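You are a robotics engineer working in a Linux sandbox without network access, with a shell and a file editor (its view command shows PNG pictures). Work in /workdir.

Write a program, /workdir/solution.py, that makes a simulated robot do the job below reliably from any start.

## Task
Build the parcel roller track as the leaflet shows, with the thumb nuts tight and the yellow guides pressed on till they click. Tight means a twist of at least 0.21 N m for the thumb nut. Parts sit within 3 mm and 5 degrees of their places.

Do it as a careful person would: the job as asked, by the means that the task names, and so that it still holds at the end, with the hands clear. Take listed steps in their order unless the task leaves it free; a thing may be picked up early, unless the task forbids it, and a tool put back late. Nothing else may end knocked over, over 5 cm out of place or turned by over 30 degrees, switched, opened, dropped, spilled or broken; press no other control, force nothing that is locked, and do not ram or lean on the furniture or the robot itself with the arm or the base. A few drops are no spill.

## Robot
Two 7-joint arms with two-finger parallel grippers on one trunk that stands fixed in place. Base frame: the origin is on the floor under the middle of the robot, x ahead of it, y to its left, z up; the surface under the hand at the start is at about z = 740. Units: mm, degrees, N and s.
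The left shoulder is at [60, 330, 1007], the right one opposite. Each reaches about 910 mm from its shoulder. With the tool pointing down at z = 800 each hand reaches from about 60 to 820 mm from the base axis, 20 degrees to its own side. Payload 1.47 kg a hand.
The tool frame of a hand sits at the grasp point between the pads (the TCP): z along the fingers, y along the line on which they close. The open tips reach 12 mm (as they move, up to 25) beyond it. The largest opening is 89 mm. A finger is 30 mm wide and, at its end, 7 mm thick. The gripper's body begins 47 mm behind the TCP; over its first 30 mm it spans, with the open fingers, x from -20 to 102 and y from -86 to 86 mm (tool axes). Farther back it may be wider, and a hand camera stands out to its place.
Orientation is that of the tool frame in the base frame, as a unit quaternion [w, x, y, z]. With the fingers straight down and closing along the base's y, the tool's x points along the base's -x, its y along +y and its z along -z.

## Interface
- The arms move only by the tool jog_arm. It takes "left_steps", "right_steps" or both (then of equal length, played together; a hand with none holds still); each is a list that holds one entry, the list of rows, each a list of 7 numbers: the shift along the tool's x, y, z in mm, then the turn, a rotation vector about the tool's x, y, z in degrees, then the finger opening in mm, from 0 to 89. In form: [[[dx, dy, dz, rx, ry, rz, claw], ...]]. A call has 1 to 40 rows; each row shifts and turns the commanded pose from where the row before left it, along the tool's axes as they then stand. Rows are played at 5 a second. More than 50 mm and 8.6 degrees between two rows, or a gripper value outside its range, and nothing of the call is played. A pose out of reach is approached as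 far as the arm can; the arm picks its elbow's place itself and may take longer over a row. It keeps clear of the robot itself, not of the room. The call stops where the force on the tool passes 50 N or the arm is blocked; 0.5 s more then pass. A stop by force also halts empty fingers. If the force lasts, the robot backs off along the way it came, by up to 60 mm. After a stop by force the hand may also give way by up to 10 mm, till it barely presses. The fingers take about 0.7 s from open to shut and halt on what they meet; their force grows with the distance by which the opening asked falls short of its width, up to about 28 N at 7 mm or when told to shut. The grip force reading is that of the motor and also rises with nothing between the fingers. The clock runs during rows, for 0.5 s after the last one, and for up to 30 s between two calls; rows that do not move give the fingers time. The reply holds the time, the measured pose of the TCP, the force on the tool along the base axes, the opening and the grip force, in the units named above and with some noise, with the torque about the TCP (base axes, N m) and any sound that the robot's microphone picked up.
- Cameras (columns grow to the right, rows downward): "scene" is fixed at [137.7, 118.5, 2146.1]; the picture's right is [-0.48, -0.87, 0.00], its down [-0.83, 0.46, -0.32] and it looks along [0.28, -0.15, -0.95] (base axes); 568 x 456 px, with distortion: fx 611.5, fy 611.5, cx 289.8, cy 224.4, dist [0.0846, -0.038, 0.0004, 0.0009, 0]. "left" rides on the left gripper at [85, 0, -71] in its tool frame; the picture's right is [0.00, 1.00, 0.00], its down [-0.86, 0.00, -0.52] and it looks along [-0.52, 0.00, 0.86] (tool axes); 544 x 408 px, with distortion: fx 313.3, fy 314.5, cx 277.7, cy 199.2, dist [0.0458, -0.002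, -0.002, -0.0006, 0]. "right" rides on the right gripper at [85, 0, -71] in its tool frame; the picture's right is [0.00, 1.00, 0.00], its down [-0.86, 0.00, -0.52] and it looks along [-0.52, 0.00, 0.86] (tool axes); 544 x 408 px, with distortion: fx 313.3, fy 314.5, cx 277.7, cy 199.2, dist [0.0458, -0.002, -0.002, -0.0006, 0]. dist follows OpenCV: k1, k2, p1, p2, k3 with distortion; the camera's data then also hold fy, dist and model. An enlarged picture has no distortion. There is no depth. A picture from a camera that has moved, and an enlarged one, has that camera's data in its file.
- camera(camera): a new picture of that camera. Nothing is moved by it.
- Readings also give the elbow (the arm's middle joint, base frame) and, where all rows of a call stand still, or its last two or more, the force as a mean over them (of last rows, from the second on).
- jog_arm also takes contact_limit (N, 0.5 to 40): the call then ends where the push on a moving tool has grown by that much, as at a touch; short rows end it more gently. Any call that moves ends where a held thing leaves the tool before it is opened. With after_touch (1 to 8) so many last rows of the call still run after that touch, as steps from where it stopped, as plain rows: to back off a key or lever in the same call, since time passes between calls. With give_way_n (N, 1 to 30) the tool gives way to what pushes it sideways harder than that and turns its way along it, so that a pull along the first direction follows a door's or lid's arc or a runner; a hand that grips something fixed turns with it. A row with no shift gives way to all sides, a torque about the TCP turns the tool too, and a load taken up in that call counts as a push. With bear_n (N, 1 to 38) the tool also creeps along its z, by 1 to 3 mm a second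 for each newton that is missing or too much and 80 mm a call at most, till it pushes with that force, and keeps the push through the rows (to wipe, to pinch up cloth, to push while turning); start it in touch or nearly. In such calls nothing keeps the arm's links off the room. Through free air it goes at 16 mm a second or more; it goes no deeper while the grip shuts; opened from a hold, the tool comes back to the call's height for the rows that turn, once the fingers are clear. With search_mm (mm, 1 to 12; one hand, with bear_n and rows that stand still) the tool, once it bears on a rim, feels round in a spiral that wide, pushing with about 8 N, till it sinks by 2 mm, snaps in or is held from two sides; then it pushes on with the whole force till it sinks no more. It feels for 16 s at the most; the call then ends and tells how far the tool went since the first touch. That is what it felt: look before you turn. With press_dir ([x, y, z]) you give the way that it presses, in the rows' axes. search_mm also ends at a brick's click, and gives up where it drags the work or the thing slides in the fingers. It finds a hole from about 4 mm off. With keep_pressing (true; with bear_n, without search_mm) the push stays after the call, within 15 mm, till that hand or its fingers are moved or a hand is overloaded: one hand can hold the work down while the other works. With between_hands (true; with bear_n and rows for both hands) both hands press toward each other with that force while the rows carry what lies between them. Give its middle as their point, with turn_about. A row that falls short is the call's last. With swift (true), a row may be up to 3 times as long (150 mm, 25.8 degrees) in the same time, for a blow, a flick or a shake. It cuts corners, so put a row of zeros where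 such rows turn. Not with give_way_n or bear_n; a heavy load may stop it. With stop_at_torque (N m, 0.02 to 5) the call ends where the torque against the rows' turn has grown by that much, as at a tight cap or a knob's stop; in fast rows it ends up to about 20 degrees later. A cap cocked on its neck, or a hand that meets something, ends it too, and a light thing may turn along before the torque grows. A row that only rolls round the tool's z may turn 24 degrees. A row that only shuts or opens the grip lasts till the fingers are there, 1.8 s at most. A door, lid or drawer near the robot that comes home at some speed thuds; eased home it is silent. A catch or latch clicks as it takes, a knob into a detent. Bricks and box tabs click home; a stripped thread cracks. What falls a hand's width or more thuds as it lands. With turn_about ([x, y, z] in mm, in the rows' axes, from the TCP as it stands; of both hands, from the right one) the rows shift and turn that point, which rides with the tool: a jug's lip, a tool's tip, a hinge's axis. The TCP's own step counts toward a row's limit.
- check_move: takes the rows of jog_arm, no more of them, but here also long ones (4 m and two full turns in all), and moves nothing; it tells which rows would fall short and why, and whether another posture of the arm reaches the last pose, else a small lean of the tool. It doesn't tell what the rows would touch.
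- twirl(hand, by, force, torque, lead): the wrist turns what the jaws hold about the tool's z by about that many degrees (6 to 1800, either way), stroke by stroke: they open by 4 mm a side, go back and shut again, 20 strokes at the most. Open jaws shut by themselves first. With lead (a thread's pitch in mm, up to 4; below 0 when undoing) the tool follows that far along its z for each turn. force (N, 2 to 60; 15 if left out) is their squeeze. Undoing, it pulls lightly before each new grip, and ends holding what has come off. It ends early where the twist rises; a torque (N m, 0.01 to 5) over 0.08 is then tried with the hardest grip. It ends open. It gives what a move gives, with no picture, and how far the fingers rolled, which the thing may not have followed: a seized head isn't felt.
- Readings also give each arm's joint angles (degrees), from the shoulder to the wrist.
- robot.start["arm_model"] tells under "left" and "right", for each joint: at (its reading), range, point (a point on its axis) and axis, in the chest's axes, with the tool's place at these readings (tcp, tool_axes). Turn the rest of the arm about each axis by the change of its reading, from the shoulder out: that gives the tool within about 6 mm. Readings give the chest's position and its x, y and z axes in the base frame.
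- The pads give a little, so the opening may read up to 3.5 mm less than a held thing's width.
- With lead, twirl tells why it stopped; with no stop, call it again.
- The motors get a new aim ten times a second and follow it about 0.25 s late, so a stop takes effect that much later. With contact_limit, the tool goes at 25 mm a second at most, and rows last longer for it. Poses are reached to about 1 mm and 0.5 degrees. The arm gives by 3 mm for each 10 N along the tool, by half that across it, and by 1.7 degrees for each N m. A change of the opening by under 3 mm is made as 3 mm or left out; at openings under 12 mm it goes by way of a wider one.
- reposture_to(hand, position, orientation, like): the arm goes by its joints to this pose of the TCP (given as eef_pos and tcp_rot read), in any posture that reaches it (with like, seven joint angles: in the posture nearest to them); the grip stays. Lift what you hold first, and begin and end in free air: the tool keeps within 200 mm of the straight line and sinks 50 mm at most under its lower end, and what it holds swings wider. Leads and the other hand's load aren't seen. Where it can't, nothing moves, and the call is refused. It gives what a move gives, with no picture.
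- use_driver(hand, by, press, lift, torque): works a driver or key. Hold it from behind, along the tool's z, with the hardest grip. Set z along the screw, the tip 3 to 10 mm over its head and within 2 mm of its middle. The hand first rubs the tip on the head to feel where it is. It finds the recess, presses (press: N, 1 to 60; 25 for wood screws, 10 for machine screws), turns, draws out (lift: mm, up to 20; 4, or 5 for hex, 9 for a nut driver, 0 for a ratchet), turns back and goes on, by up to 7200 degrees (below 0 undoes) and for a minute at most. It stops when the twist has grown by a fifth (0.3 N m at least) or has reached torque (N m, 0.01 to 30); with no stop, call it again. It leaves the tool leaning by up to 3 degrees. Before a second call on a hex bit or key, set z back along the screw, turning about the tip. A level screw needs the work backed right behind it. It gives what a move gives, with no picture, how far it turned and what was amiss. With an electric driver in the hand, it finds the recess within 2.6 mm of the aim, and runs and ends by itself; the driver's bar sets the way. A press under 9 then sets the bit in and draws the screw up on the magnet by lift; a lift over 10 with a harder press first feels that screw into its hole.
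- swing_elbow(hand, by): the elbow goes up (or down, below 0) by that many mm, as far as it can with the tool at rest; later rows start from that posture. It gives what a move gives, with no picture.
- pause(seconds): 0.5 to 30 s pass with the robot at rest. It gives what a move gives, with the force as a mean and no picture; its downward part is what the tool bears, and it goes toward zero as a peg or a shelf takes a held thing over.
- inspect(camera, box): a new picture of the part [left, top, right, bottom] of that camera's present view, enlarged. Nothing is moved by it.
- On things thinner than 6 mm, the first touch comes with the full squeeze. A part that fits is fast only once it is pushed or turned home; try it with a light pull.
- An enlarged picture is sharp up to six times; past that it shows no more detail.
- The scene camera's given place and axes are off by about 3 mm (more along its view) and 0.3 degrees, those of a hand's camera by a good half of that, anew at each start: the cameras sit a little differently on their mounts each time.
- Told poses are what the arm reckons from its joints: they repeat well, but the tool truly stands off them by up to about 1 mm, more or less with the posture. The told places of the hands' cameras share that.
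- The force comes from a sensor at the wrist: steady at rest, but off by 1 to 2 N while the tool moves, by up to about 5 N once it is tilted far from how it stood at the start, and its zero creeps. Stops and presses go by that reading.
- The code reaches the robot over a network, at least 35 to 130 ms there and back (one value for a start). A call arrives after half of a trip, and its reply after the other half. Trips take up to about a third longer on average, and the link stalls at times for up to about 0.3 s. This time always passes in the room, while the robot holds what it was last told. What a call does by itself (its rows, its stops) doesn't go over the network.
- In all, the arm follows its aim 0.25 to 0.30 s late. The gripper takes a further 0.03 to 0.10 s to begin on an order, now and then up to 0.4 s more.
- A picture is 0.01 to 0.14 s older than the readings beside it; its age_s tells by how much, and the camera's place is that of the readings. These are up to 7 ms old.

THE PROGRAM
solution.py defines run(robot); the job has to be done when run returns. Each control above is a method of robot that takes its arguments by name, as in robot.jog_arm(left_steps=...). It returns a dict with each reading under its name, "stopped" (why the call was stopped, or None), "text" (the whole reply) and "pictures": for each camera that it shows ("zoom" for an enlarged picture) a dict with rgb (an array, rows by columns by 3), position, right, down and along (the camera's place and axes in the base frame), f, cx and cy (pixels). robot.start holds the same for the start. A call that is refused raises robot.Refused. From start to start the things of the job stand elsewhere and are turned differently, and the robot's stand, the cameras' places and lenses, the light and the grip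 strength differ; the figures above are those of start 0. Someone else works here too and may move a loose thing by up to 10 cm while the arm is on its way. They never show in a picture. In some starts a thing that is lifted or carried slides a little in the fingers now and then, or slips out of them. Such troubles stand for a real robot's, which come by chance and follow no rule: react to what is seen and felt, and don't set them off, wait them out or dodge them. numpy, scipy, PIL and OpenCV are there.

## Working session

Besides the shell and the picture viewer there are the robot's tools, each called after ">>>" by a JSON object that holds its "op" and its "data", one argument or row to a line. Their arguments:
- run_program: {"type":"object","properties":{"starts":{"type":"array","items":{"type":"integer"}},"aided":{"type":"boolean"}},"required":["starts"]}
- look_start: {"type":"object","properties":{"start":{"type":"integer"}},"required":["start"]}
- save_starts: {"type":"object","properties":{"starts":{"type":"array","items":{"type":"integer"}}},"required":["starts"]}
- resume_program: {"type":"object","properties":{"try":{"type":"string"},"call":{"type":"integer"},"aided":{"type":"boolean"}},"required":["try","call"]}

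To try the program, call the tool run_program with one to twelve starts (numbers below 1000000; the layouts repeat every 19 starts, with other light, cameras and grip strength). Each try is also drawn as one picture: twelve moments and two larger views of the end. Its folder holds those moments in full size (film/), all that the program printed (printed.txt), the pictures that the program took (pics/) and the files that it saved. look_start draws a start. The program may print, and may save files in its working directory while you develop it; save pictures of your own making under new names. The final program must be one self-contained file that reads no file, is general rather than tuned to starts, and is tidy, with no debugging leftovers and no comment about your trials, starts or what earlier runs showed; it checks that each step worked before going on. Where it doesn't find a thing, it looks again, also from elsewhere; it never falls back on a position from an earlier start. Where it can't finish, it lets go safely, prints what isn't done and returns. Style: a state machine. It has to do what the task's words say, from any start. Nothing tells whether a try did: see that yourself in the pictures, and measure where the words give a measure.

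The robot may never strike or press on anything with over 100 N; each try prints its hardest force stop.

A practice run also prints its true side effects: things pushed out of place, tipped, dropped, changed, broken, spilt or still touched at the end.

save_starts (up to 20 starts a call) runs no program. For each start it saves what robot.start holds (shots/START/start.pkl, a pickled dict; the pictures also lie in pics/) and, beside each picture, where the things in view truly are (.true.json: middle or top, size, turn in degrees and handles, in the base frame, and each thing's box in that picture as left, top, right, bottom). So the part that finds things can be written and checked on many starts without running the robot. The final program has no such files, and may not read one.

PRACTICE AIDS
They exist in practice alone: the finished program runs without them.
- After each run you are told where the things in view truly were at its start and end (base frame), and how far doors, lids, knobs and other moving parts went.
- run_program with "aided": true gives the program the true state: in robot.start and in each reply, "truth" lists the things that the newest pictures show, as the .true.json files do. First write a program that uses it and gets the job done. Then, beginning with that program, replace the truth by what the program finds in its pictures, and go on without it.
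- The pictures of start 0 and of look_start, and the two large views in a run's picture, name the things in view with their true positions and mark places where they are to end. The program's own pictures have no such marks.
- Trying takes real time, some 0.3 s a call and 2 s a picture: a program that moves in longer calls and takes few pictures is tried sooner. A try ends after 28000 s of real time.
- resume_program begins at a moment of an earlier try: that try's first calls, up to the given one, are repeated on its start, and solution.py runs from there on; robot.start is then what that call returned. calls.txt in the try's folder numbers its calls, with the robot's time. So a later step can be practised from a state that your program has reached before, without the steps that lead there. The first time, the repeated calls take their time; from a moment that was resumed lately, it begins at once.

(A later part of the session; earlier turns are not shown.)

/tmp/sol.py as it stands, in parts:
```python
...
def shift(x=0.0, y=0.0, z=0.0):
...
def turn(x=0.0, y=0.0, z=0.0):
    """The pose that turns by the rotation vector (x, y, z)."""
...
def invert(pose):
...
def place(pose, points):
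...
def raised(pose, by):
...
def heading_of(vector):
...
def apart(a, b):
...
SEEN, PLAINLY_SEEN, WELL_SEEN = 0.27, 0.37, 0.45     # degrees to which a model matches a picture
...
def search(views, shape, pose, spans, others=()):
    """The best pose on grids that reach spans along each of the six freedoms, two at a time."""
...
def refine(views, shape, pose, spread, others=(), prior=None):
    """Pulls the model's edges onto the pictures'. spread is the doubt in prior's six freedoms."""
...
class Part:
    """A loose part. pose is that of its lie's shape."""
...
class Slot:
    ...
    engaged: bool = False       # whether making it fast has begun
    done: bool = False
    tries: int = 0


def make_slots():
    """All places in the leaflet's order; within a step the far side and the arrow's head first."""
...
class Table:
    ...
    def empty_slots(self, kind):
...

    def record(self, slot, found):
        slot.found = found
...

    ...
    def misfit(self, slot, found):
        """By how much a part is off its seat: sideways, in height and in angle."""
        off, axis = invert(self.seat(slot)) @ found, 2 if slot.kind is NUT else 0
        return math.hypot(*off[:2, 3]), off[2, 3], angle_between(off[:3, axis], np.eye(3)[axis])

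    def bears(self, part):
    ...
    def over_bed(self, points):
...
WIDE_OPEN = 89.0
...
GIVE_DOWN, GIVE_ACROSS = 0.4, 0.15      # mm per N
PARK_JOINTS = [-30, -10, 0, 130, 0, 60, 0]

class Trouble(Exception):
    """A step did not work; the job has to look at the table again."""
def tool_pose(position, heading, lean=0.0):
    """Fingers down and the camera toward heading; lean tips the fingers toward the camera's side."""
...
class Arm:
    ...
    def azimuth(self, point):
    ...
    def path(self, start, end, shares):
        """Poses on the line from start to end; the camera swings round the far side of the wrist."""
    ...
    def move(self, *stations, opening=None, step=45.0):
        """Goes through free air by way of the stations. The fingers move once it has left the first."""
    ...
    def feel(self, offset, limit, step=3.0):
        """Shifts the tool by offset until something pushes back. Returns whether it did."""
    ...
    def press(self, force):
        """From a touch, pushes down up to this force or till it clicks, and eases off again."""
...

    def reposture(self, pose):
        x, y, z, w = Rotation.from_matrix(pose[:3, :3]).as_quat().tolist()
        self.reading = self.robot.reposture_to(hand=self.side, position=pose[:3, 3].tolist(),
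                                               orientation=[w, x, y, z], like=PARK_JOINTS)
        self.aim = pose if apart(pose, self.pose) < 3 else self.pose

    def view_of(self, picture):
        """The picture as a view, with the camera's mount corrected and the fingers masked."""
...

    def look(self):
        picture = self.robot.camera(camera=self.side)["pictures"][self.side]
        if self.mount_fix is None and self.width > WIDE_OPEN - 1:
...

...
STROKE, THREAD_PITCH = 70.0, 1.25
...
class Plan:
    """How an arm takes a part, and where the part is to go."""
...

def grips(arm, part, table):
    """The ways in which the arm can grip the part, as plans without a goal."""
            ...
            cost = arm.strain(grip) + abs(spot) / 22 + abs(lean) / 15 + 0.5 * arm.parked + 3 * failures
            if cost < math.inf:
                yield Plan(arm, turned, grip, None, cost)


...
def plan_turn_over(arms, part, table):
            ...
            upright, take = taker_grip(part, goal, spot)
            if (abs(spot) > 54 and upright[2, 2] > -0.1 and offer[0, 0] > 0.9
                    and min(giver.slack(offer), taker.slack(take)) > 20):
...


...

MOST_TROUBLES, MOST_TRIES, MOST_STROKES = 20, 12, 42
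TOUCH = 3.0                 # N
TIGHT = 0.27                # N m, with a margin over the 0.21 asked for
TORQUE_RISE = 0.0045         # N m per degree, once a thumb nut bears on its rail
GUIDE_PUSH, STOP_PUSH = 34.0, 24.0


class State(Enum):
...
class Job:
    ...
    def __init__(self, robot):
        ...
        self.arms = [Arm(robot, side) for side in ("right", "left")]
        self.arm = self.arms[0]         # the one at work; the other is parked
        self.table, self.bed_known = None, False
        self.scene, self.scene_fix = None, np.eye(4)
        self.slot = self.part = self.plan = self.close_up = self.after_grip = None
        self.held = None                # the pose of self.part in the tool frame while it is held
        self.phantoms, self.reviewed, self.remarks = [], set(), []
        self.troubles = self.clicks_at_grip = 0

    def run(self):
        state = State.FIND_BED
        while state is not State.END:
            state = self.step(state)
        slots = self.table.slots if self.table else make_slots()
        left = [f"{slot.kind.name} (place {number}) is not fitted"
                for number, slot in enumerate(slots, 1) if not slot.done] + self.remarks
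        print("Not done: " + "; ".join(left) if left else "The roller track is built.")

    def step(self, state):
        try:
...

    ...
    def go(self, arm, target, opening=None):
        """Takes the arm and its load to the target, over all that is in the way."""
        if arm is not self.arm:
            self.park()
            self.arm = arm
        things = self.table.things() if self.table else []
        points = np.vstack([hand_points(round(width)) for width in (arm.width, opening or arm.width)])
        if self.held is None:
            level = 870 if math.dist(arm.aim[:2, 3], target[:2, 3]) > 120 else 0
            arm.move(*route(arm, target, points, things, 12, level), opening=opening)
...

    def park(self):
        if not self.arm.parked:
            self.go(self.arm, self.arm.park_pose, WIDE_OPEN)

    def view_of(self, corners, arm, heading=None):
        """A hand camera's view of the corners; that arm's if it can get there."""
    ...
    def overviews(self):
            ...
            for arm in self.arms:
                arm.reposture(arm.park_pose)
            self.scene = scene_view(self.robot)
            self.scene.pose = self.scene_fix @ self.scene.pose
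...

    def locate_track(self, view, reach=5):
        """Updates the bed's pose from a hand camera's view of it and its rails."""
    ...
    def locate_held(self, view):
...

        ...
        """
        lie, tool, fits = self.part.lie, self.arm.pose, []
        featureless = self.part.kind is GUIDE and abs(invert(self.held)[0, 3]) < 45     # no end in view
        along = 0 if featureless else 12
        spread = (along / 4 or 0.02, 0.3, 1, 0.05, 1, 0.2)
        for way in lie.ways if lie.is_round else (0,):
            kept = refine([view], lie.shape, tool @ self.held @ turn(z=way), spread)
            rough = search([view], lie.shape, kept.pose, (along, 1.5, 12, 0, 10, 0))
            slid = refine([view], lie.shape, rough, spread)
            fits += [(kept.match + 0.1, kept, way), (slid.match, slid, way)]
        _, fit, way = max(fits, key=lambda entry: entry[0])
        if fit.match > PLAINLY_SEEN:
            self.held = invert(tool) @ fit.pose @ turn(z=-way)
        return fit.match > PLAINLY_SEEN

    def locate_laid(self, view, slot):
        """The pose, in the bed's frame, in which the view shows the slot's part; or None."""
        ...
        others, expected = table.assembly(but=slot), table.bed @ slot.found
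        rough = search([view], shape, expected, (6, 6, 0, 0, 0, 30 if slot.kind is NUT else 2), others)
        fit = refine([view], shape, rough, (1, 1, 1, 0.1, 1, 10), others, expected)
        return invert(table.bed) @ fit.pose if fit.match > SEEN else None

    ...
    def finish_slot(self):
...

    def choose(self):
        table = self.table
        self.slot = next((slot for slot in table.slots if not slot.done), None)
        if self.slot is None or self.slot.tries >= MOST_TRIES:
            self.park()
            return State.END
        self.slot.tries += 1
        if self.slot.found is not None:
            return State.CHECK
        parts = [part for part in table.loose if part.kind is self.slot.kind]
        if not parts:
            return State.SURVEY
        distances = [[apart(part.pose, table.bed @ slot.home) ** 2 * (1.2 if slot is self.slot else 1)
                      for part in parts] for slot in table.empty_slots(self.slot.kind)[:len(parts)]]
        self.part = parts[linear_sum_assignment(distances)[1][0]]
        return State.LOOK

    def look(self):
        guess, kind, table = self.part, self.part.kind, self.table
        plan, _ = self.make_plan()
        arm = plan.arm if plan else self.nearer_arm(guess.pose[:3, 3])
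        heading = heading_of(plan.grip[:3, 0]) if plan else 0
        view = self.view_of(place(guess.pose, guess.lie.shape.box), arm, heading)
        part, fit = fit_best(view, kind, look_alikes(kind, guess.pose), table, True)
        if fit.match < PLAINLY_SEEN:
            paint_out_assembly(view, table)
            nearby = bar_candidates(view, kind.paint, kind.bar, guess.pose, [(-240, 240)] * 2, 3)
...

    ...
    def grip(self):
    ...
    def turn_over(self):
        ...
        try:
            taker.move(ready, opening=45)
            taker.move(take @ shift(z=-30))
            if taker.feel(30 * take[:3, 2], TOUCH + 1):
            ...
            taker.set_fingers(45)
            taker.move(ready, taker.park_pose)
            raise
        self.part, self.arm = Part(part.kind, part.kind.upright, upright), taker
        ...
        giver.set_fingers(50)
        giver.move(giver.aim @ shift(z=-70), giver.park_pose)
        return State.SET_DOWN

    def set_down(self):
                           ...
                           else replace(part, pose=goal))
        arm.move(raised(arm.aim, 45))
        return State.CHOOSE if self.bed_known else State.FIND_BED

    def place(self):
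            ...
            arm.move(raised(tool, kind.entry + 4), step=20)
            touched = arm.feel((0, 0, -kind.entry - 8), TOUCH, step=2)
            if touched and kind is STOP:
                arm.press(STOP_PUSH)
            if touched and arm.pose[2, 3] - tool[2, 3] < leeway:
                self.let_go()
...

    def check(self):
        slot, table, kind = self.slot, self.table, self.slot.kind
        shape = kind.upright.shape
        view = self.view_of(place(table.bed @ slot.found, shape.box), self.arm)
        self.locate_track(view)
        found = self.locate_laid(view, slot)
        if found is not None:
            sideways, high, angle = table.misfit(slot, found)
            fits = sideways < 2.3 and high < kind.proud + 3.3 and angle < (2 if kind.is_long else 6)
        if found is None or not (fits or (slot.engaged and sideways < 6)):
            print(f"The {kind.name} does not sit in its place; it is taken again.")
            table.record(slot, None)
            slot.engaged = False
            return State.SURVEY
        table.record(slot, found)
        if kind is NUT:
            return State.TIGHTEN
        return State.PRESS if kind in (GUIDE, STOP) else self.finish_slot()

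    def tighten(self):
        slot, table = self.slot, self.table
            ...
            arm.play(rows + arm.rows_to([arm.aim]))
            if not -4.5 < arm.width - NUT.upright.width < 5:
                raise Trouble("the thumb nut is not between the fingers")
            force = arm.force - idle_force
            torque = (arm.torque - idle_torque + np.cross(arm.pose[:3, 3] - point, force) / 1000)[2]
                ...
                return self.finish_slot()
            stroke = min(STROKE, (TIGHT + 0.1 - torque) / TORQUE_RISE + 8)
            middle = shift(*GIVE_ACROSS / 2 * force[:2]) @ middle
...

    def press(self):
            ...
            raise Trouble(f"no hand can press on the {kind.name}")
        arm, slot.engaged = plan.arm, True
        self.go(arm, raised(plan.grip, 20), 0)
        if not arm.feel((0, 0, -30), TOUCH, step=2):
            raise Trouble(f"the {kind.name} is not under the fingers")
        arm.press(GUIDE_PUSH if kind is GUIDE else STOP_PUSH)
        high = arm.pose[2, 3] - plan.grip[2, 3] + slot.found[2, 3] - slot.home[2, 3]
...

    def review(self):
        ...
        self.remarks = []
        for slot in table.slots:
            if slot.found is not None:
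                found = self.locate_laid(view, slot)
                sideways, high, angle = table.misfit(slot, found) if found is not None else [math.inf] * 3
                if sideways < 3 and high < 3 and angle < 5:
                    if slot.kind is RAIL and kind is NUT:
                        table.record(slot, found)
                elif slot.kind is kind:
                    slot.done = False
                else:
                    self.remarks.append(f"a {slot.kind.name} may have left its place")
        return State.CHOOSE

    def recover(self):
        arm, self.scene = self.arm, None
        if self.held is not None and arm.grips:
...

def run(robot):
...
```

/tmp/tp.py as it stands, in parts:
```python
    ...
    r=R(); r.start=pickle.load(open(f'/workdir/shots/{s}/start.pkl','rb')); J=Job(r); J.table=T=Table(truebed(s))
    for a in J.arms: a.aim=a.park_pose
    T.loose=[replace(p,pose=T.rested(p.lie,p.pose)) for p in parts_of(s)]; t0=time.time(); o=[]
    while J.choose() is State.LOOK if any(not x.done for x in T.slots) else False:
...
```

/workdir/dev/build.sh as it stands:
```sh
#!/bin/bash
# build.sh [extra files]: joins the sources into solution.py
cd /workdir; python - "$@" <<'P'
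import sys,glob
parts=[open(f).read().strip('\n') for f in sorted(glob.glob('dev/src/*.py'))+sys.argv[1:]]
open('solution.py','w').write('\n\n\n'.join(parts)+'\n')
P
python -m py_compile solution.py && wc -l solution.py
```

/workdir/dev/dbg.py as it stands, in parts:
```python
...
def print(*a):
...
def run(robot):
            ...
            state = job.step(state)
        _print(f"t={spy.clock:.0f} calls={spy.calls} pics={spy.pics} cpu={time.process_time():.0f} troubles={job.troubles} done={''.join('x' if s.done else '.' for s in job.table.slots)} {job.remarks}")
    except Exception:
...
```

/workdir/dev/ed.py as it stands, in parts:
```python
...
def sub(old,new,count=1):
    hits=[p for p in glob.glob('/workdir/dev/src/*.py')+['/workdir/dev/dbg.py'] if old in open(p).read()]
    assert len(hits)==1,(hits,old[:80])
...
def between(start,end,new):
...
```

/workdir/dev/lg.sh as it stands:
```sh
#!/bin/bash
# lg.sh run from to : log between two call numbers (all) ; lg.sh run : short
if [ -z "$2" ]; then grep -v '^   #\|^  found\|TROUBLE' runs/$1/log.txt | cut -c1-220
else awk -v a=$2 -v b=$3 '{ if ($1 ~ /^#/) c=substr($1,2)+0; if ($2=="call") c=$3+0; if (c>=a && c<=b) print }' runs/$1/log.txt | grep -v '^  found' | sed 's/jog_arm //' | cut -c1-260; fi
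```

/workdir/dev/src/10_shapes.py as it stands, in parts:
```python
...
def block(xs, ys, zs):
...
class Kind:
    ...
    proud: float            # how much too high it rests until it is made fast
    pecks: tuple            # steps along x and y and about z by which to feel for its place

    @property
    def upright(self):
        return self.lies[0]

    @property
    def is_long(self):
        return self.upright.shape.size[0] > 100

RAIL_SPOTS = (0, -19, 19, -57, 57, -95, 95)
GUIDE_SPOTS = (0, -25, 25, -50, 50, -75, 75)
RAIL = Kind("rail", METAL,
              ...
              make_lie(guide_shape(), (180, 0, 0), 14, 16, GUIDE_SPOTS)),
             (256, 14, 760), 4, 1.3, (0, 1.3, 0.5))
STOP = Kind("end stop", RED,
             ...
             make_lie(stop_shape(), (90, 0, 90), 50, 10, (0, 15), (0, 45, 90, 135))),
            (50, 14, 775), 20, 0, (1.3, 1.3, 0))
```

```bash
cd /workdir; cat > /tmp/e5.py <<'E'
import sys; sys.path.insert(0,'/workdir/dev')
from ed import *
# ---- A: posture ----
sub('''PARK_JOINTS = [-30, -10, 0, 130, 0, 60, 0]''','''PARK_JOINTS, WORK_JOINTS = [-30, -10, 0, 130, 0, 60, 0], [0, 0, 0, 120, 0, 60, 0]''')
sub('''    def reposture(self, pose):
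        x, y, z, w = Rotation.from_matrix(pose[:3, :3]).as_quat().tolist()
        self.reading = self.robot.reposture_to(hand=self.side, position=pose[:3, 3].tolist(),
                                               orientation=[w, x, y, z], like=PARK_JOINTS)
        self.aim = pose if apart(pose, self.pose) < 3 else self.pose
''','''    def reposture(self, pose, like):
        x, y, z, w = Rotation.from_matrix(pose[:3, :3]).as_quat().tolist()
        self.reading = self.robot.reposture_to(hand=self.side, position=pose[:3, 3].tolist(),
                                               orientation=[w, x, y, z], like=like)
        self.aim = pose if apart(pose, self.pose) < 3 else self.pose

    def gate(self, azimuth):
        """A high pose well out from the shoulder, by which the arm leaves and enters its park.

        It goes between the two by its joints; a straight line so near the shoulder would twist it.
        """
        return tool_pose(place(shift(*self.shoulder[:2], 960) @ turn(z=azimuth), (480, 0, 0)), azimuth)

    def park(self):
        if not self.parked:
            self.reposture(self.park_pose, PARK_JOINTS)

    def unpark(self, azimuth):
        if self.parked:
            self.reposture(self.gate(azimuth), WORK_JOINTS)
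''')
sub('''    @property
    def grips(self):''','''    @property
    def twisted(self):
        """Whether the shoulder has swung round toward the end of its range."""
        return abs(self.reading[self.side + "_joint angles"][0]) > 110

    @property
    def grips(self):''')
sub('''            self.park()
            self.arm = arm
        things =''','''            self.park()
            self.arm = arm
        arm.unpark(arm.azimuth(target[:3, 3]))
        things =''')
sub('''        if not self.arm.parked:
            self.go(self.arm, self.arm.park_pose, WIDE_OPEN)
''','''        arm = self.arm
        try:
            if not arm.parked:
                self.go(arm, arm.gate(arm.azimuth(arm.aim[:3, 3])), WIDE_OPEN)
        except Trouble:
            if arm.pose[2, 3] < FREE_AIR_Z:
                raise
        arm.park()
''')
sub('''                arm.reposture(arm.park_pose)
''','''                arm.park()
''')
sub('''            taker.move(ready, opening=45)
''','''            taker.unpark(0)
            taker.move(ready, opening=45)
''')
sub('''            taker.move(ready, taker.park_pose)
''','''            taker.move(taker.aim @ shift(z=-70), taker.gate(0))
            taker.park()
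''')
sub('''        giver.move(giver.aim @ shift(z=-70), giver.park_pose)
''','''        giver.move(giver.aim @ shift(z=-70), giver.gate(0))
        giver.park()
''')
sub('''TOUCH = 3.0                 # N
TIGHT = 0.27 ''','''FREE_AIR_Z = 885.0          # a hand above this is clear of the track and all parts
TOUCH = 3.0                 # N
TIGHT = 0.31 ''')
sub("level = 870 if math.dist","level = FREE_AIR_Z - 15 if math.dist")
sub("MOST_TROUBLES, MOST_TRIES, MOST_STROKES = 20, 12, 42","MOST_TROUBLES, MOST_TRIES, MOST_STROKES = 24, 12, 48")
sub("stroke = min(STROKE, (TIGHT + 0.1 - torque) / TORQUE_RISE + 8)","stroke = min(STROKE, 28 + (TIGHT - torque) / TORQUE_RISE)")
sub("TORQUE_RISE = 0.0045 ","TORQUE_RISE = 0.006  ")
# ---- C ----
sub('''    done: bool = False
    tries: int = 0
''','''    done: bool = False
    tries: int = 0
    doubt: str = ""             # what may be wrong with it
''')
between('''    def run(self):
        state = State.FIND_BED''','''    def step(self''','''    def run(self):
        state = State.FIND_BED
        while state is not State.END:
            state = self.step(state)
        slots = self.table.slots if self.table else make_slots()
        left = [f"the {slot.kind.name} of place {number} {slot.doubt or 'is not fitted'}"
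                for number, slot in enumerate(slots, 1) if slot.doubt or not slot.done]
        print("Not done: " + "; ".join(left) if left else "The roller track is built.")

''')
sub("self.phantoms, self.reviewed, self.remarks = [], set(), []","self.phantoms, self.reviewed = [], set()")
between('''    def choose(self):''','''    def look(self):
        guess''','''    def choose(self):
        table = self.table
        slot = self.slot = next((slot for slot in table.slots if not slot.done), None)
        if slot is None or (slot.tries >= MOST_TRIES and not slot.engaged):
            self.park()
            return State.END
        if slot.tries >= MOST_TRIES:
            slot.doubt = "may not be fast"
            return self.finish_slot()
        slot.tries += 1
        if self.arm.twisted:
            self.park()
        if slot.found is not None:
            return State.CHECK
        self.part = table.part_for(slot)
        return State.LOOK if self.part else State.SURVEY

''')
sub('''    def record(self, slot, found):''','''    def part_for(self, slot):
        """The loose part to take next: one that lies in the way, else so that all trips are short."""
        parts = [part for part in self.loose if part.kind is slot.kind]
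        parts = [part for part in parts if self.over_bed(part.pose[:3, 3])] or parts
        slots = self.empty_slots(slot.kind)[:len(parts)]
        trips = [[apart(part.pose, self.bed @ other.home) ** 2 * (1.2 if other is slot else 1)
                  for part in parts] for other in slots]
        return parts[linear_sum_assignment(trips)[1][0]] if parts else None

    def record(self, slot, found):''')
between('''    def check(self):''','''    def tighten(self):''','''    def check(self):
        slot, table, kind = self.slot, self.table, self.slot.kind
        view = self.view_of(place(table.bed @ slot.found, kind.upright.shape.box), self.arm)
        self.locate_track(view)
        found = self.locate_laid(view, slot)
        sideways, high, angle = table.misfit(slot, found)
        if sideways < 2.3 and high < kind.proud + 3.3 and angle < (2 if kind.is_long else 6):
            table.record(slot, found)
        elif not slot.engaged:
            print(f"The {kind.name} does not sit in its place; it is taken again.")
            table.loose.append(Part(kind, kind.upright, table.bed @ (slot.found if found is None else found)))
            table.record(slot, None)
            return State.CHOOSE
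        if kind is NUT:
            return State.TIGHTEN
        return State.PRESS if kind in (GUIDE, STOP) else self.finish_slot()

''')
sub('''        """By how much a part is off its seat: sideways, in height and in angle."""
''','''        """By how much a part is off its seat: sideways, in height and in angle."""
        if found is None:
            return math.inf, math.inf, math.inf
''')
sub('''        rough = search([view], shape, expected, (6, 6, 0, 0, 0, 30 if slot.kind is NUT else 2), others)
        fit = refine([view], shape, rough, (1, 1, 1, 0.1, 1, 10), others, expected)
''','''        spans = (15 if slot.kind is GUIDE else 6, 6, 0, 0, 0, 30 if slot.kind is NUT else 2)
        rough = search([view], shape, expected, spans, others)
        fit = refine([view], shape, rough, (1, 1, 1, 0.1, 1, 10), others, expected)
''')
sub('''            if not -4.5 < arm.width - NUT.upright.width < 5:
''','''            if not -4.5 < arm.width - NUT.upright.width < 5:
                slot.engaged = False
''')
sub('''        arm, slot.engaged = plan.arm, True
        self.go(arm, raised(plan.grip, 20), 0)
        if not arm.feel((0, 0, -30), TOUCH, step=2):
            raise Trouble(f"the {kind.name} is not under the fingers")
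''','''        arm = plan.arm
        self.go(arm, raised(plan.grip, 20), 0)
        slot.engaged = arm.feel((0, 0, -30), TOUCH, step=2)
        if not slot.engaged:
            raise Trouble(f"the {kind.name} is not under the fingers")
''')
between('''        self.remarks = []
        for slot in table.slots:''','''    def recover(self):''','''        for slot in table.slots:
            if slot.found is not None:
                found = self.locate_laid(view, slot)
                sideways, high, angle = table.misfit(slot, found)
                if sideways < 3 and high < 3 and angle < 5:
                    slot.doubt = slot.doubt.replace(OUT_OF_PLACE, "")
                    if slot.kind is RAIL and kind is NUT:
                        table.record(slot, found)
                elif slot.kind is kind:
                    slot.done = False
                else:
                    slot.doubt = OUT_OF_PLACE
        return State.CHOOSE

''')
sub('''GUIDE_PUSH, STOP_PUSH = 34.0, 24.0
''','''GUIDE_PUSH, STOP_PUSH = 34.0, 24.0
OUT_OF_PLACE = "may have left its seat"
''')
sub(" {job.remarks}"," {[(i+1, s.doubt) for i, s in enumerate(job.table.slots) if s.doubt]}")
# trouble-caused set-down
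sub('''        arm.move(raised(arm.aim, 45))
        return State.CHOOSE if''','''        grip = arm.aim
        arm.move(raised(grip, 45))
        if self.after_grip is State.PLACE:
            table.failed_grips.append(grip)
            self.park()
        return State.CHOOSE if''')
# look from elsewhere
sub('''        heading = heading_of(plan.grip[:3, 0]) if plan else 0
''','''        heading = heading_of(plan.grip[:3, 0]) if plan else 0
        heading += 100 * sum(apart(phantom.pose, guess.pose) < 30 for phantom in self.phantoms)
''')
# ---- D ----
between('''        lie, tool, fits = self.part.lie, self.arm.pose, []''','''        _, fit, way = max(fits''','''        lie, tool, fits = self.part.lie, self.arm.pose, []
        plain = self.part.kind is GUIDE     # a plain bar shows its depth poorly, and its x only at an end
        along, depth = (12 * shows_end(lie, self.held), 0.02) if plain else (12, 1)
        for way in lie.ways if lie.is_round else (0,):
            pose = tool @ self.held @ turn(z=way)
            if plain:
                pose = search([view], lie.shape, pose, (along, 1.5, 0, 0, 0, 0.6))
            kept = refine([view], lie.shape, pose, (along / 4 or 0.02, 0.3, depth, 0.05, depth, 0.2))
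            rough = search([view], lie.shape, kept.pose, (along, 1.5, 12, 0, 10, 0))
            slid = refine([view], lie.shape, rough, (along / 4 or 0.02, 0.3, 1, 0.05, 1, 0.2))
            fits += [(kept.match + (0.25 if plain else 0.1), kept, way), (slid.match, slid, way)]
''')
sub('''def grips(arm, part, table):''','''def shows_end(lie, held):
    """Whether the hand's camera looks down on an end of a part that the hand holds so."""
    ends = place(invert(CAMERA_IN_TOOL) @ held, block(lie.shape.high[0] * np.array((-1, 1)), (0,), lie.shape.high[2:]))
    return any(-0.56 * z < y < 0.3 * z for _, y, z in ends)


def grips(arm, part, table):''')
sub('''            if cost < math.inf:
                yield Plan(arm, turned, grip, None, cost)''','''            if lie is GUIDE.upright and not shows_end(lie, invert(grip) @ turned.pose):
                cost += 4
            if cost < math.inf:
                yield Plan(arm, turned, grip, None, cost)''')
sub("GUIDE_SPOTS = (0, -25, 25, -50, 50, -75, 75)","GUIDE_SPOTS = (0, -25, 25, -55, 55, -75, 75)")
sub("abs(spot) > 54 and upright","abs(spot) > 56 and upright")
sub('''            touched = arm.feel((0, 0, -kind.entry - 8), TOUCH, step=2)
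            if touched and kind is STOP:
                arm.press(STOP_PUSH)
''','''            touched = arm.feel((0, 0, -kind.entry - 14), TOUCH, step=2)
            if touched and kind.bedding:
                arm.press(kind.bedding)
''')
sub('''    pecks: tuple            # steps along x and y and about z by which to feel for its place
''','''    pecks: tuple            # steps along x and y and about z by which to feel for its place
    bedding: float = 0      # the push with which the hand that holds it sets it in
    push: float = 0         # the most that it takes to press it home
''')
sub("(256, 14, 760), 4, 1.3, (0, 1.3, 0.5))","(256, 14, 760), 4, 1.3, (0, 1.3, 0.5), bedding=8, push=34)")
sub("(50, 14, 775), 20, 0, (1.3, 1.3, 0))","(50, 14, 775), 20, 0, (1.3, 1.3, 0), bedding=24, push=24)")
sub("GUIDE_PUSH, STOP_PUSH = 34.0, 24.0\n","")
sub("arm.press(GUIDE_PUSH if kind is GUIDE else STOP_PUSH)","arm.press(kind.push)")
sub("State.PRESS if kind in (GUIDE, STOP) else","State.PRESS if kind.push else")
E
python /tmp/e5.py; sed -i 's/T.rested(p.lie,p.pose)/T.grounded(p.lie,p.pose)/' /tmp/tp.py; cp /tmp/tp.py dev/tp.py; cp /tmp/h3.py dev/reheld.py; sed -i 's/for a in J.arms: a.aim=a.park_pose/for a in J.arms: a.aim=a.park_pose\n    Arm.twisted=False/' dev/tp.py;  python dev/reheld.py 020_start5 020_start11 020_start4 020_start1 019_start9 2>&1| grep 'guide\|Err'; python dev/tp.py 0 1 4 5 8 11 15 | sed 's/.*oller[^|]*|//' 
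```

```text
293 side guide True [0.63, 0.68] [ 0.  -0.3 -0.  -0.   0.  -0. ] 0.07
300 side guide True [0.79, 0.79] [ 0.  -0.6 -0.  -0.   0.   0. ] 0.06
325 side guide False [0.27, 0.42] [0. 0. 0. 0. 0. 0.] 0.08
333 side guide True [0.63, 0.75] [-2.4 -0.5 -0.   0.   0.  -0.2] 0.08
347 side guide True [0.84, 0.82] [ 0.  -0.5 -0.   0.   0.  -0.1] 0.07
361 side guide True [0.84, 0.82] [-0.  -0.6 -0.  -0.  -0.  -0. ] 0.07
375 side guide True [0.83, 0.83] [ 0.  -0.8 -0.   0.  -0.  -0.1] 0.08
389 side guide True [0.82, 0.8] [ 0.  -0.9 -0.  -0.  -0.  -0.2] 0.08
403 side guide True [0.81, 0.81] [ 0.  -0.1 -0.   0.  -0.  -0. ] 0.07
417 side guide True [0.83, 0.83] [ 0.  -0.9 -0.   0.  -0.  -0. ] 0.07
431 side guide True [0.81, 0.79] [-0.  -0.9 -0.   0.   0.  -0.2] 0.07
367 side guide True [0.71, 0.73] [-0.   0.1  0.  -0.  -0.   0. ] 0.07
414 side guide True [0.55, 0.56] [ 0.2  1.2 -0.   0.  -0.   0. ] 0.09
422 side guide True [0.33, 0.66] [ 0.  -0.9  0.3  0.   0.8 -0.3] 0.07
435 side guide True [0.73, 0.63] [-0. -1.  0. -0.  0. -0.] 0.06
311 side guide True [0.49, 0.75] [ 0.  -0.4  0.1  0.   0.8 -0.4] 0.07
336 side guide True [0.71, 0.79] [ 0.  -0.   0.   0.  -0.  -0.1] 0.06
238 side guide True [0.63, 0.68] [-0.  -0.   0.   0.  -0.  -0.1] 0.06
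261 side guide True [0.65, 0.67] [-0.   0.4  0.  -0.  -0.  -0. ] 0.07
0 | 1s | rail:r s0 l0 r0 o20 c2 | rail:r s0 l0 r0 o20 c2 |  nut:r s0 l0 r0 o20 c1 Tr0 |  nut:r s-0 l0 r0 o20 c1 Tr0 |  nut:l s-0 l10 r0 o20 c2 Tl4 |  nut:r s0 l0 r0 o20 c1 Tr0 | ller:r s-30 l10 r0 o20 c4 | ller:r s0 l0 r0 o20 c1 | ller:l s-30 l10 r0 o20 c4 | ller:r s0 l0 r0 o20 c1 | ller:l s-30 l0 r0 o20 c2 | ller:l s0 l0 r0 o20 c1 | ller:l s0 l0 r0 o20 c1 | uide:r s55 l0 r0 o13 c4 Pr0 | uide:r s-55 l0 r0 o20 c4 Pr0 | stop:r s0 l0 r0 o20 c1 Pr0
1 | 1s | rail:l s-95 l20 r9 o20 c17 | rail:r s0 l10 r0 o20 c3 |  nut:r s-0 l20 r0 o20 c3 Tr16 |  nut:r s-0 l7 r0 o20 c1 Tr0 |  nut:l s-0 l20 r0 o20 c3 Tl16 |  nut:l s0 l0 r0 o20 c1 Tl0 | ller:l s-30 l20 r0 o20 c5 | ller:l s-30 l20 r0 o20 c4 | ller:l s-30 l10 r0 o20 c3 | ller:l s-15 l10 r0 o20 c3 | ller:l s0 l10 r0 o20 c2 | ller:l s-30 l0 r0 o20 c2 | ller:l s0 l10 r0 o20 c2 | uide:r s75 l30 r12 o8 c26 Pl30 | uide:r s55 l0 r0 o20 c5 Pl0 | stop:r s-0 l10 r0 o20 c2 Pr10
4 | 1s | rail:r s0 l0 r0 o20 c2 | rail:r s0 l0 r0 o20 c2 |  nut:r s-0 l0 r0 o20 c1 Tr0 |  nut:r s-0 l0 r0 o20 c1 Tr0 |  nut:l s-0 l0 r0 o20 c1 Tl0 |  nut:r s0 l0 r0 o20 c1 Tr0 | ller:l s-30 l20 r0 o20 c4 | ller:r s0 l0 r0 o20 c1 | ller:l s0 l10 r0 o20 c3 | ller:l s-15 l0 r0 o20 c2 | ller:l s0 l0 r0 o20 c1 | ller:l s0 l0 r0 o20 c1 | ller:l s0 l0 r0 o20 c1 | uide:r s55 l0 r0 o20 c4 Pr0 | uide:rTURN_OVER s-75 l10 r45 o8 c2 Pr0 | stop:r s0 l0 r0 o20 c1 Pr0
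5 | 1s | rail:r s0 l0 r0 o20 c2 | rail:r s0 l0 r0 o20 c1 |  nut:r s-0 l0 r0 o20 c1 Tr0 |  nut:r s-0 l0 r0 o20 c1 Tl0 |  nut:l s-0 l0 r0 o20 c1 Tl0 |  nut:l s-0 l0 r0 o20 c1 Tr0 | ller:l s-15 l0 r0 o20 c2 | ller:l s0 l0 r0 o20 c1 | ller:l s0 l0 r0 o20 c1 | ller:l s0 l0 r0 o20 c1 | ller:l s0 l0 r0 o20 c1 | ller:l s0 l0 r0 o20 c1 | ller:l s0 l0 r0 o20 c1 | uide:r s55 l4 r0 o20 c4 Pr0 | uide:r s55 l0 r0 o20 c4 Pr0 | stop:r s0 l0 r0 o20 c1 Pr0
8 | 1s | rail:r s0 l0 r0 o20 c3 | rail:r s0 l0 r0 o20 c2 |  nut:r s-0 l0 r0 o20 c1 Tr0 |  nut:r s-0 l0 r0 o20 c1 Tr0 |  nut:l s0 l20 r0 o20 c3 Tr16 |  nut:l s-0 l0 r0 o20 c1 Tl0 | ller:r s-30 l20 r0 o20 c4 | ller:r s0 l0 r0 o20 c1 | ller:r s-30 l30 r0 o20 c6 | ller:r s0 l0 r0 o20 c1 | ller:l s-30 l20 r0 o20 c4 | ller:r s0 l10 r0 o20 c3 | ller:l s-15 l10 r0 o20 c3 | uide:r s55 l0 r0 o20 c6 Pr10 | uide:r s-55 l0 r0 o20 c4 Pr0 | stop:r s0 l0 r0 o20 c1 Pr0
11 | 1s | rail:r s0 l10 r3 o20 c5 | rail:r s0 l0 r0 o20 c2 |  nut:r s0 l10 r0 o20 c2 Tr4 |  nut:r s-0 l0 r0 o20 c1 Tr0 |  nut:l s-0 l10 r0 o20 c2 Tl8 |  nut:l s-0 l0 r0 o20 c1 Tl0 | ller:l s-30 l30 r2 o20 c6 | ller:r s0 l0 r0 o20 c2 | ller:l s-30 l20 r0 o20 c4 | ller:l s-30 l10 r0 o20 c3 | ller:l s0 l10 r0 o20 c2 | ller:l s-15 l0 r0 o20 c2 | ller:l s0 l0 r0 o20 c1 | uide:r s-25 l45 r0 o20 c8 Pr20 | uide:rTURN_OVER s75 l0 r90 o13 c0 Pr0 | stop:r s0 l0 r0 o20 c1 Pr0
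15 | 1s | rail:r s0 l0 r0 o20 c3 | rail:r s0 l0 r0 o20 c2 |  nut:r s0 l0 r0 o20 c1 Tr0 |  nut:r s-0 l0 r0 o20 c1 Tr0 |  nut:l s-0 l20 r0 o20 c3 Tr16 |  nut:r s-0 l0 r0 o20 c1 Tl0 | ller:r s-30 l20 r0 o20 c4 | ller:r s0 l0 r0 o20 c1 | ller:r s-30 l30 r0 o20 c6 | ller:r s0 l0 r0 o20 c1 | ller:l s-30 l20 r0 o20 c4 | ller:r s0 l10 r0 o20 c3 | ller:l s-15 l10 r0 o20 c3 | uide:r s55 l0 r0 o20 c6 Pr10 | uide:r s-55 l3 r0 o20 c5 Pr0 | stop:r s0 l0 r0 o20 c1 Pr0
```

```bash
cd /workdir; cat > /tmp/e6.py <<'E'
import sys; sys.path.insert(0,'/workdir/dev')
from ed import *
between('''        _, fit, way = max(fits''','''    def locate_laid''','''        fits = [entry for entry in fits if entry[1].match > PLAINLY_SEEN]
        if fits:
            _, fit, way = max(fits, key=lambda entry: entry[0])
            self.held = invert(tool) @ fit.pose @ turn(z=-way)
        return bool(fits)

''')
E
python /tmp/e6.py; dev/lg.sh 020_start1 304 326 | cut -c1-210; python dev/tp.py 2 3 6 7 9 10 12 13 14 16 17 18 | sed 's/| rail.*ller[^|]*|//' 
```

```text
   #304 camera right
  closely side guide lie 0 match 0.56/51 [782.0, -353.1, 759.5, -0.0, -0.0, -0.3] from [782.0, -353.1, 759.5, -0.0, -0.0, -0.3]
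APPROACH call 304 t=821 cpu=43 slot 14 side guide
  plan PLACE right cost 21.6 open 22 tool-in-part [-84.8, 0.0, 25.7, 180.0, -30.0, 0.0] grip [697.2, -352.7, 785.2, 180.0, -30.0, -0.3] goal [796.8, 29.9, 797.0, -12.0, 0.0, 90.1] slack 189,9
   #305 t=824.6 r n=9  p=[696.8, -352.3, 837.8] F=[0.2, -1.1, -0.2] T=[0.15, -0.02, 0.09] w=21.6  
   #306 camera right
  closely side guide lie 0 match 0.69/89 [782.4, -352.8, 759.5, -0.0, -0.0, -0.4] from [782.4, -352.6, 759.5, -0.0, -0.0, -0.4]
GRIP call 306 t=825 cpu=43 slot 14 side guide
   #307 t=826.1 r n=3  p=[697.5, -351.3, 802.3] F=[0.3, -0.8, 0.0] T=[0.11, 0.02, 0.06] w=21.6  
   #308 t=827.7 r n=5 {'contact_limit': 4.0} p=[697.7, -351.2, 786.5] F=[-0.3, -0.6, 1.3] T=[0.2, -0.04, 0.09] w=21.6  
   #309 t=829.0 r n=2  p=[697.8, -352.0, 787.0] F=[-0.2, -0.5, 3.0] T=[0.19, -0.04, 0.08] w=13.6  
PLACE call 309 t=829 cpu=43 slot 14 side guide
   #310 t=834.6 r n=23  p=[790.9, -54.5, 838.4] F=[-0.1, -0.7, -0.5] T=[0.05, -0.02, 0.02] w=13.6  
   #311 camera right
  held [0.57, 0.39] change [-0.4, -0.2, -0.0, 0.0, 0.0, -0.0] pose [797.0, 29.6, 811.3, -12.1, 0.1, 89.8]
  track match 0.41/25 change [0.12, 0.76, -0.49, -0.0, 0.0, 0.03] bed [734.0, 29.3, 755.8, 0.0, 0.0, -89.9]
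   #312 t=835.9 r n=2  p=[791.3, -54.8, 831.7] F=[0.2, -1.1, -0.5] T=[0.1, 0.02, 0.05] w=13.6  
   #313 t=837.6 r n=6 {'contact_limit': 3.0} p=[791.8, -54.4, 826.3] F=[0.2, -0.5, -0.8] T=[0.04, 0.01, 0.03] w=14.0 stopped in row 5 (right hand): the force on the tool changed by as much as was asked; the com
   #314 t=838.8 r n=2  p=[791.9, -54.4, 826.7] F=[0.2, -0.7, -0.3] T=[0.12, 0.01, 0.03] w=19.6  
CHECK call 314 t=839 cpu=44 slot 14 side guide
   #315 t=842.6 r n=15  p=[753.5, 7.1, 864.0] F=[0.7, -0.9, -0.1] T=[0.13, 0.07, 0.09] w=88.8  
   #316 camera right
  track match 0.59/148 change [-0.08, -0.72, -0.64, -0.0, -0.0, -0.05] bed [733.3, 29.4, 755.2, -0.0, -0.0, -90.0]
  laid side guide match 0.72/50 off-home [-0.5, -1.2, 1.1, 0.0, -0.0, -0.0] misfit [0.5 1.1 0.1]
PRESS call 316 t=843 cpu=44 slot 14 side guide
   #317 t=844.4 r n=4  p=[794.3, 28.6, 853.7] F=[-0.1, -1.1, -0.3] T=[0.14, -0.04, 0.1] w=0.0  
   #318 t=847.5 r n=15 {'contact_limit': 3.0} p=[794.1, 28.0, 835.5] F=[0.6, -0.8, 0.8] T=[0.13, 0.04, 0.12] w=0.0 stopped in row 12 (right hand): the force on the tool changed by as much as was asked; the comm
   #319 t=848.8 r n=3  p=[794.3, 28.0, 835.4] F=[-1.2, -1.8, 4.3] T=[0.11, 0.04, 0.11] w=0.0  
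   #320 t=850.0 r n=3  p=[794.2, 28.0, 835.3] F=[-1.6, -2.8, 8.2] T=[0.12, 0.07, 0.14] w=0.0  
   #321 t=851.2 r n=3  p=[794.1, 27.9, 835.2] F=[-2.3, -2.4, 12.1] T=[0.1, 0.08, 0.1] w=0.0  
   #322 t=852.5 r n=3  p=[794.1, 27.8, 835.1] F=[-4.8, -3.8, 16.0] T=[0.07, 0.11, 0.04] w=0.0  
   #323 t=853.7 r n=3  p=[793.9, 27.8, 835.0] F=[-4.9, -4.6, 19.5] T=[0.07, 0.09, 0.08] w=0.0  
   #324 t=854.9 r n=3  p=[793.9, 27.8, 834.9] F=[-3.6, -3.5, 22.6] T=[0.11, 0.06, 0.1] w=0.0  
   #325 t=856.2 r n=3  p=[793.5, 27.4, 833.8] F=[-5.5, -4.0, 25.7] T=[0.1, 0.07, 0.1] w=0.0  ['heard: snap']
   #326 t=857.6 r n=4  p=[793.4, 27.4, 834.0] F=[0.3, -1.2, 2.1] T=[0.13, 0.04, 0.13] w=0.0  
2 | 1s  uide:r s-55 l10 r2 o20 c7 Pr20 | uide:r s55 l0 r0 o20 c4 Pr0 | stop:r s0 l0 r0 o20 c1 Pr0
3 | 1s  uide:r s55 l10 r0 o20 c6 Pl10 | uide:r s55 l0 r0 o20 c4 Pr0 | stop:r s0 l0 r0 o20 c1 Pr0
6 | 1s  uide:r s55 l0 r2 o20 c6 Pr10 | uide:r s-55 l0 r0 o20 c4 Pr0 | stop:r s0 l0 r0 o20 c1 Pr0
7 | 1s  uide:r s55 l0 r0 o20 c4 Pr0 | uide:r s55 l0 r0 o20 c4 Pr0 | stop:r s0 l0 r0 o20 c1 Pr0
9 | 1s  uide:r s55 l0 r0 o20 c4 Pr0 | uide:r s55 l0 r0 o20 c4 Pr0 | stop:r s0 l0 r0 o20 c1 Pr0
10 | 1s  uide:r s55 l10 r2 o20 c7 Pr20 | uide:r s55 l0 r0 o20 c4 Pr0 | stop:r s0 l0 r0 o20 c1 Pr0
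12 | 1s  uide:r s55 l0 r0 o20 c5 Pr10 | uide:r s55 l0 r0 o20 c4 Pr0 | stop:r s0 l0 r0 o20 c1 Pr0
13 | 1s  uide:r s25 l45 r0 o20 c9 Pr20 | uide:r s-55 l0 r0 o20 c4 Pr0 | stop:r s0 l0 r0 o20 c1 Pr0
14 | 1s  uide:r s55 l0 r0 o20 c4 Pr0 | uide:r s-55 l4 r0 o20 c4 Pr0 | stop:r s0 l0 r0 o20 c1 Pr0
16 | 1s  uide:r s55 l0 r0 o20 c4 Pr0 | uide:r s55 l0 r0 o20 c4 Pr0 | stop:r s0 l0 r0 o20 c1 Pr0
17 | 1s  uide:r s55 l0 r2 o20 c6 Pr10 | uide:r s55 l0 r0 o20 c4 Pr0 | stop:r s0 l0 r0 o20 c1 Pr0
18 | 1s  uide:r s55 l10 r2 o20 c7 Pr20 | uide:r s-55 l0 r0 o20 c4 Pr0 | stop:r s0 l0 r0 o20 c1 Pr0
```

```bash
cd /workdir; dev/lg.sh 020_start5 74 78 | cut -c1-200; cat > solution.py <<'E'
def run(robot):
    def go(rows):
        r = robot.jog_arm(right_steps=[rows])
        print(r["right_wrist_torque"], r["right_contact_force"], r["right_width"], r["stopped"], r["text"][r["text"].find("heard"):][:40] if "heard" in r["text"] else "")
    for k in range(9):
        go([[0,0,0,0,0,0,42]] + [[0,0,0,0,0,-20,42]]*3 + [[0,0,0,0,0,0,0]] + [[0,0,0,0,0,15,0]]*2 + [[0,0,0,0,0,0,0]]*2)
        go([[0,0,0,0,0,15,0]]*2 + [[0,0,0,0,0,0,0]]*2)
    go([[0,0,0,0,0,0,42]]*2)
E
sed -n 74,80p runs/020_start5/calls.txt | cut -c1-150
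```

```text
   #74 t=203.2 r n=10  p=[651.5, -170.6, 813.0] F=[1.0, 0.3, -0.3] T=[-0.02, 0.09, -0.03] w=30.4  
   #75 t=206.8 r n=10  p=[651.8, -170.2, 813.1] F=[1.0, 0.1, -0.1] T=[0.12, 0.05, -0.04] w=30.8  
   #76 t=210.5 r n=10  p=[651.3, -170.8, 813.2] F=[0.8, -0.4, 0.0] T=[-0.01, 0.08, 0.08] w=30.4  
   #77 t=213.9 r n=10  p=[651.7, -170.4, 813.5] F=[0.8, 0.3, 0.3] T=[-0.06, 0.03, 0.53] w=30.8  
   #78 t=215.1 r n=2  p=[651.6, -170.8, 813.4] F=[0.5, -0.2, -0.2] T=[0.02, 0.06, 0.0] w=42.5  
CHOOSE call 78 t=215 cpu=19 slot 3 thumb nut
LOOK call 78 t=215 cpu=19 slot 4 thumb nut
  plan PLACE right cost 0.3 open 51 tool-in-part [0.0, -0.0, 29.9, 180.0, 0.0, 0.0] grip [359.8, -166.7, 797.4, 180.0, 0.0, 14.6] goal [519.5, -170.6, 786.5, 0.0, 0.0, 30.1] slack 372,226
74 203.2 s jog_arm
75 206.8 s jog_arm
76 210.5 s jog_arm
77 213.9 s jog_arm
78 215.1 s jog_arm
79 219.2 s jog_arm
80 219.3 s camera
```

>>> {"op": "resume_program", "data": {
  "try": "020_start5",
  "call": 77
}}

```text
start 5: the program ran to its end; ended at 259 s after 19 calls; force stops 0; side effects: none; picture: runs/021_start5/film.png
truly, at the start (base frame, mm): notched rail middle [535.0, -255.0, 766.0], turned 0.0 degrees; notched rail middle [535.0, -315.0, 766.0], turned 0.0 degrees; steel roller middle [623.0, 220.0, 761.0], turned -90.0 degrees; steel roller middle [447.0, 220.0, 761.0], turned -90.0 degrees; steel roller middle [623.0, 278.0, 761.0], turned -90.0 degrees; steel roller middle [447.0, 278.0, 761.0], turned -90.0 degrees; steel roller middle [623.0, 336.0, 761.0], turned -90.0 degrees; steel roller middle [447.0, 336.0, 761.0], turned -90.0 degrees; steel roller middle [623.0, 394.0, 761.0], turned -90.0 degrees; end stop middle [420.0, -160.0, 780.0], turned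 -90.0 degrees; side guide middle [535.0, -375.0, 759.0], turned 0.0 degrees; side guide middle [622.0, -476.0, 758.0], turned -15.0 degrees; thumb nut middle [416.0, 163.0, 767.0], turned 153.0 degrees; thumb nut middle [404.0, 99.0, 767.0], turned 61.0 degrees; thumb nut middle [360.0, -168.0, 767.0], turned 136.0 degrees; thumb nut middle [397.0, -7.0, 767.0], turned 143.0 degrees
truly, at the end (base frame, mm): notched rail middle [651.0, -21.0, 773.0], turned 90.0 degrees; notched rail middle [519.0, -20.0, 773.0], turned 90.0 degrees; steel roller middle [623.0, 220.0, 761.0], turned -90.0 degrees; steel roller middle [447.0, 220.0, 761.0], turned -90.0 degrees; steel roller middle [623.0, 278.0, 761.0], turned -90.0 degrees; steel roller middle [447.0, 278.0, 761.0], turned -90.0 degrees; steel roller middle [623.0, 336.0, 761.0], turned -90.0 degrees; steel roller middle [447.0, 336.0, 761.0], turned -90.0 degrees; steel roller middle [623.0, 394.0, 761.0], turned -90.0 degrees; end stop middle [420.0, -160.0, 780.0], turned -90.0 degrees; side guide middle [535.0, -375.0, 759.0], turned 0.0 degrees; side guide middle [622.0, -476.0, 758.0], turned -15.0 degrees; thumb nut middle [416.0, 163.0, 767.0], turned 153.0 degrees; thumb nut middle [404.0, 99.0, 767.0], turned 61.0 degrees; thumb nut middle [360.0, -168.0, 767.0], turned 136.0 degrees; thumb nut middle [650.0, -172.0, 778.0], turned 75.0 degrees
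[0.02, 0.07, 0.48] [-3.2, -1.0, 1.1] 30.8 None 
[0.03, 0.03, 0.43] [1.5, 0.9, -0.1] 30.8 None 
[-0.03, 0.05, 0.53] [-2.8, -2.3, 1.0] 30.8 None 
[0.05, 0.01, 0.57] [1.7, 1.7, -0.2] 30.8 None 
[-0.03, -0.14, 0.37] [-0.2, 2.1, 0.1] 30.8 None 
[0.02, 0.1, 0.59] [-2.7, -0.5, 0.7] 30.8 None 
[0.01, -0.04, 0.49] [-3.4, -0.8, 1.1] 30.8 None 
[0.09, 0.17, 0.54] [-3.1, -0.7, 0.6] 30.4 None 
[0.02, -0.05, 0.5] [-2.9, -0.2, 0.4] 30.4 None 
[0.05, 0.22, 0.47] [-2.2, -1.7, 0.6] 30.4 None 
[-0.06, 0.1, 0.56] [-2.9, -2.1, 1.0] 30.4 None 
[-0.06, 0.04, 0.59] [0.2, -0.1, 0.0] 30.4 None 
[-0.11, 0.11, 0.56] [-4.2, -3.9, 0.7] 30.4 None 
[0.07, 0.18, 0.47] [-1.9, -0.7, -0.3] 30.4 None 
[-0.09, -0.19, 0.55] [-3.5, 0.2, 1.2] 30.4 None 
[-0.03, 0.1, 0.55] [1.4, 2.4, -0.1] 30.4 None 
[-0.06, -0.1, 0.48] [-4.0, -4.0, 0.1] 30.4 None 
[-0.03, 0.04, 0.45] [1.5, 1.3, 0.0] 30.4 None 
[0.01, 0.1, 0.0] [0.7, 0.0, -0.2] 41.9 None
```

```bash
cd /workdir; nproc; echo '{"troubles": 9, "clock": 1900}' > dev/conf.json; dev/build.sh dev/dbg.py
```

```text
2
2121 solution.py
```

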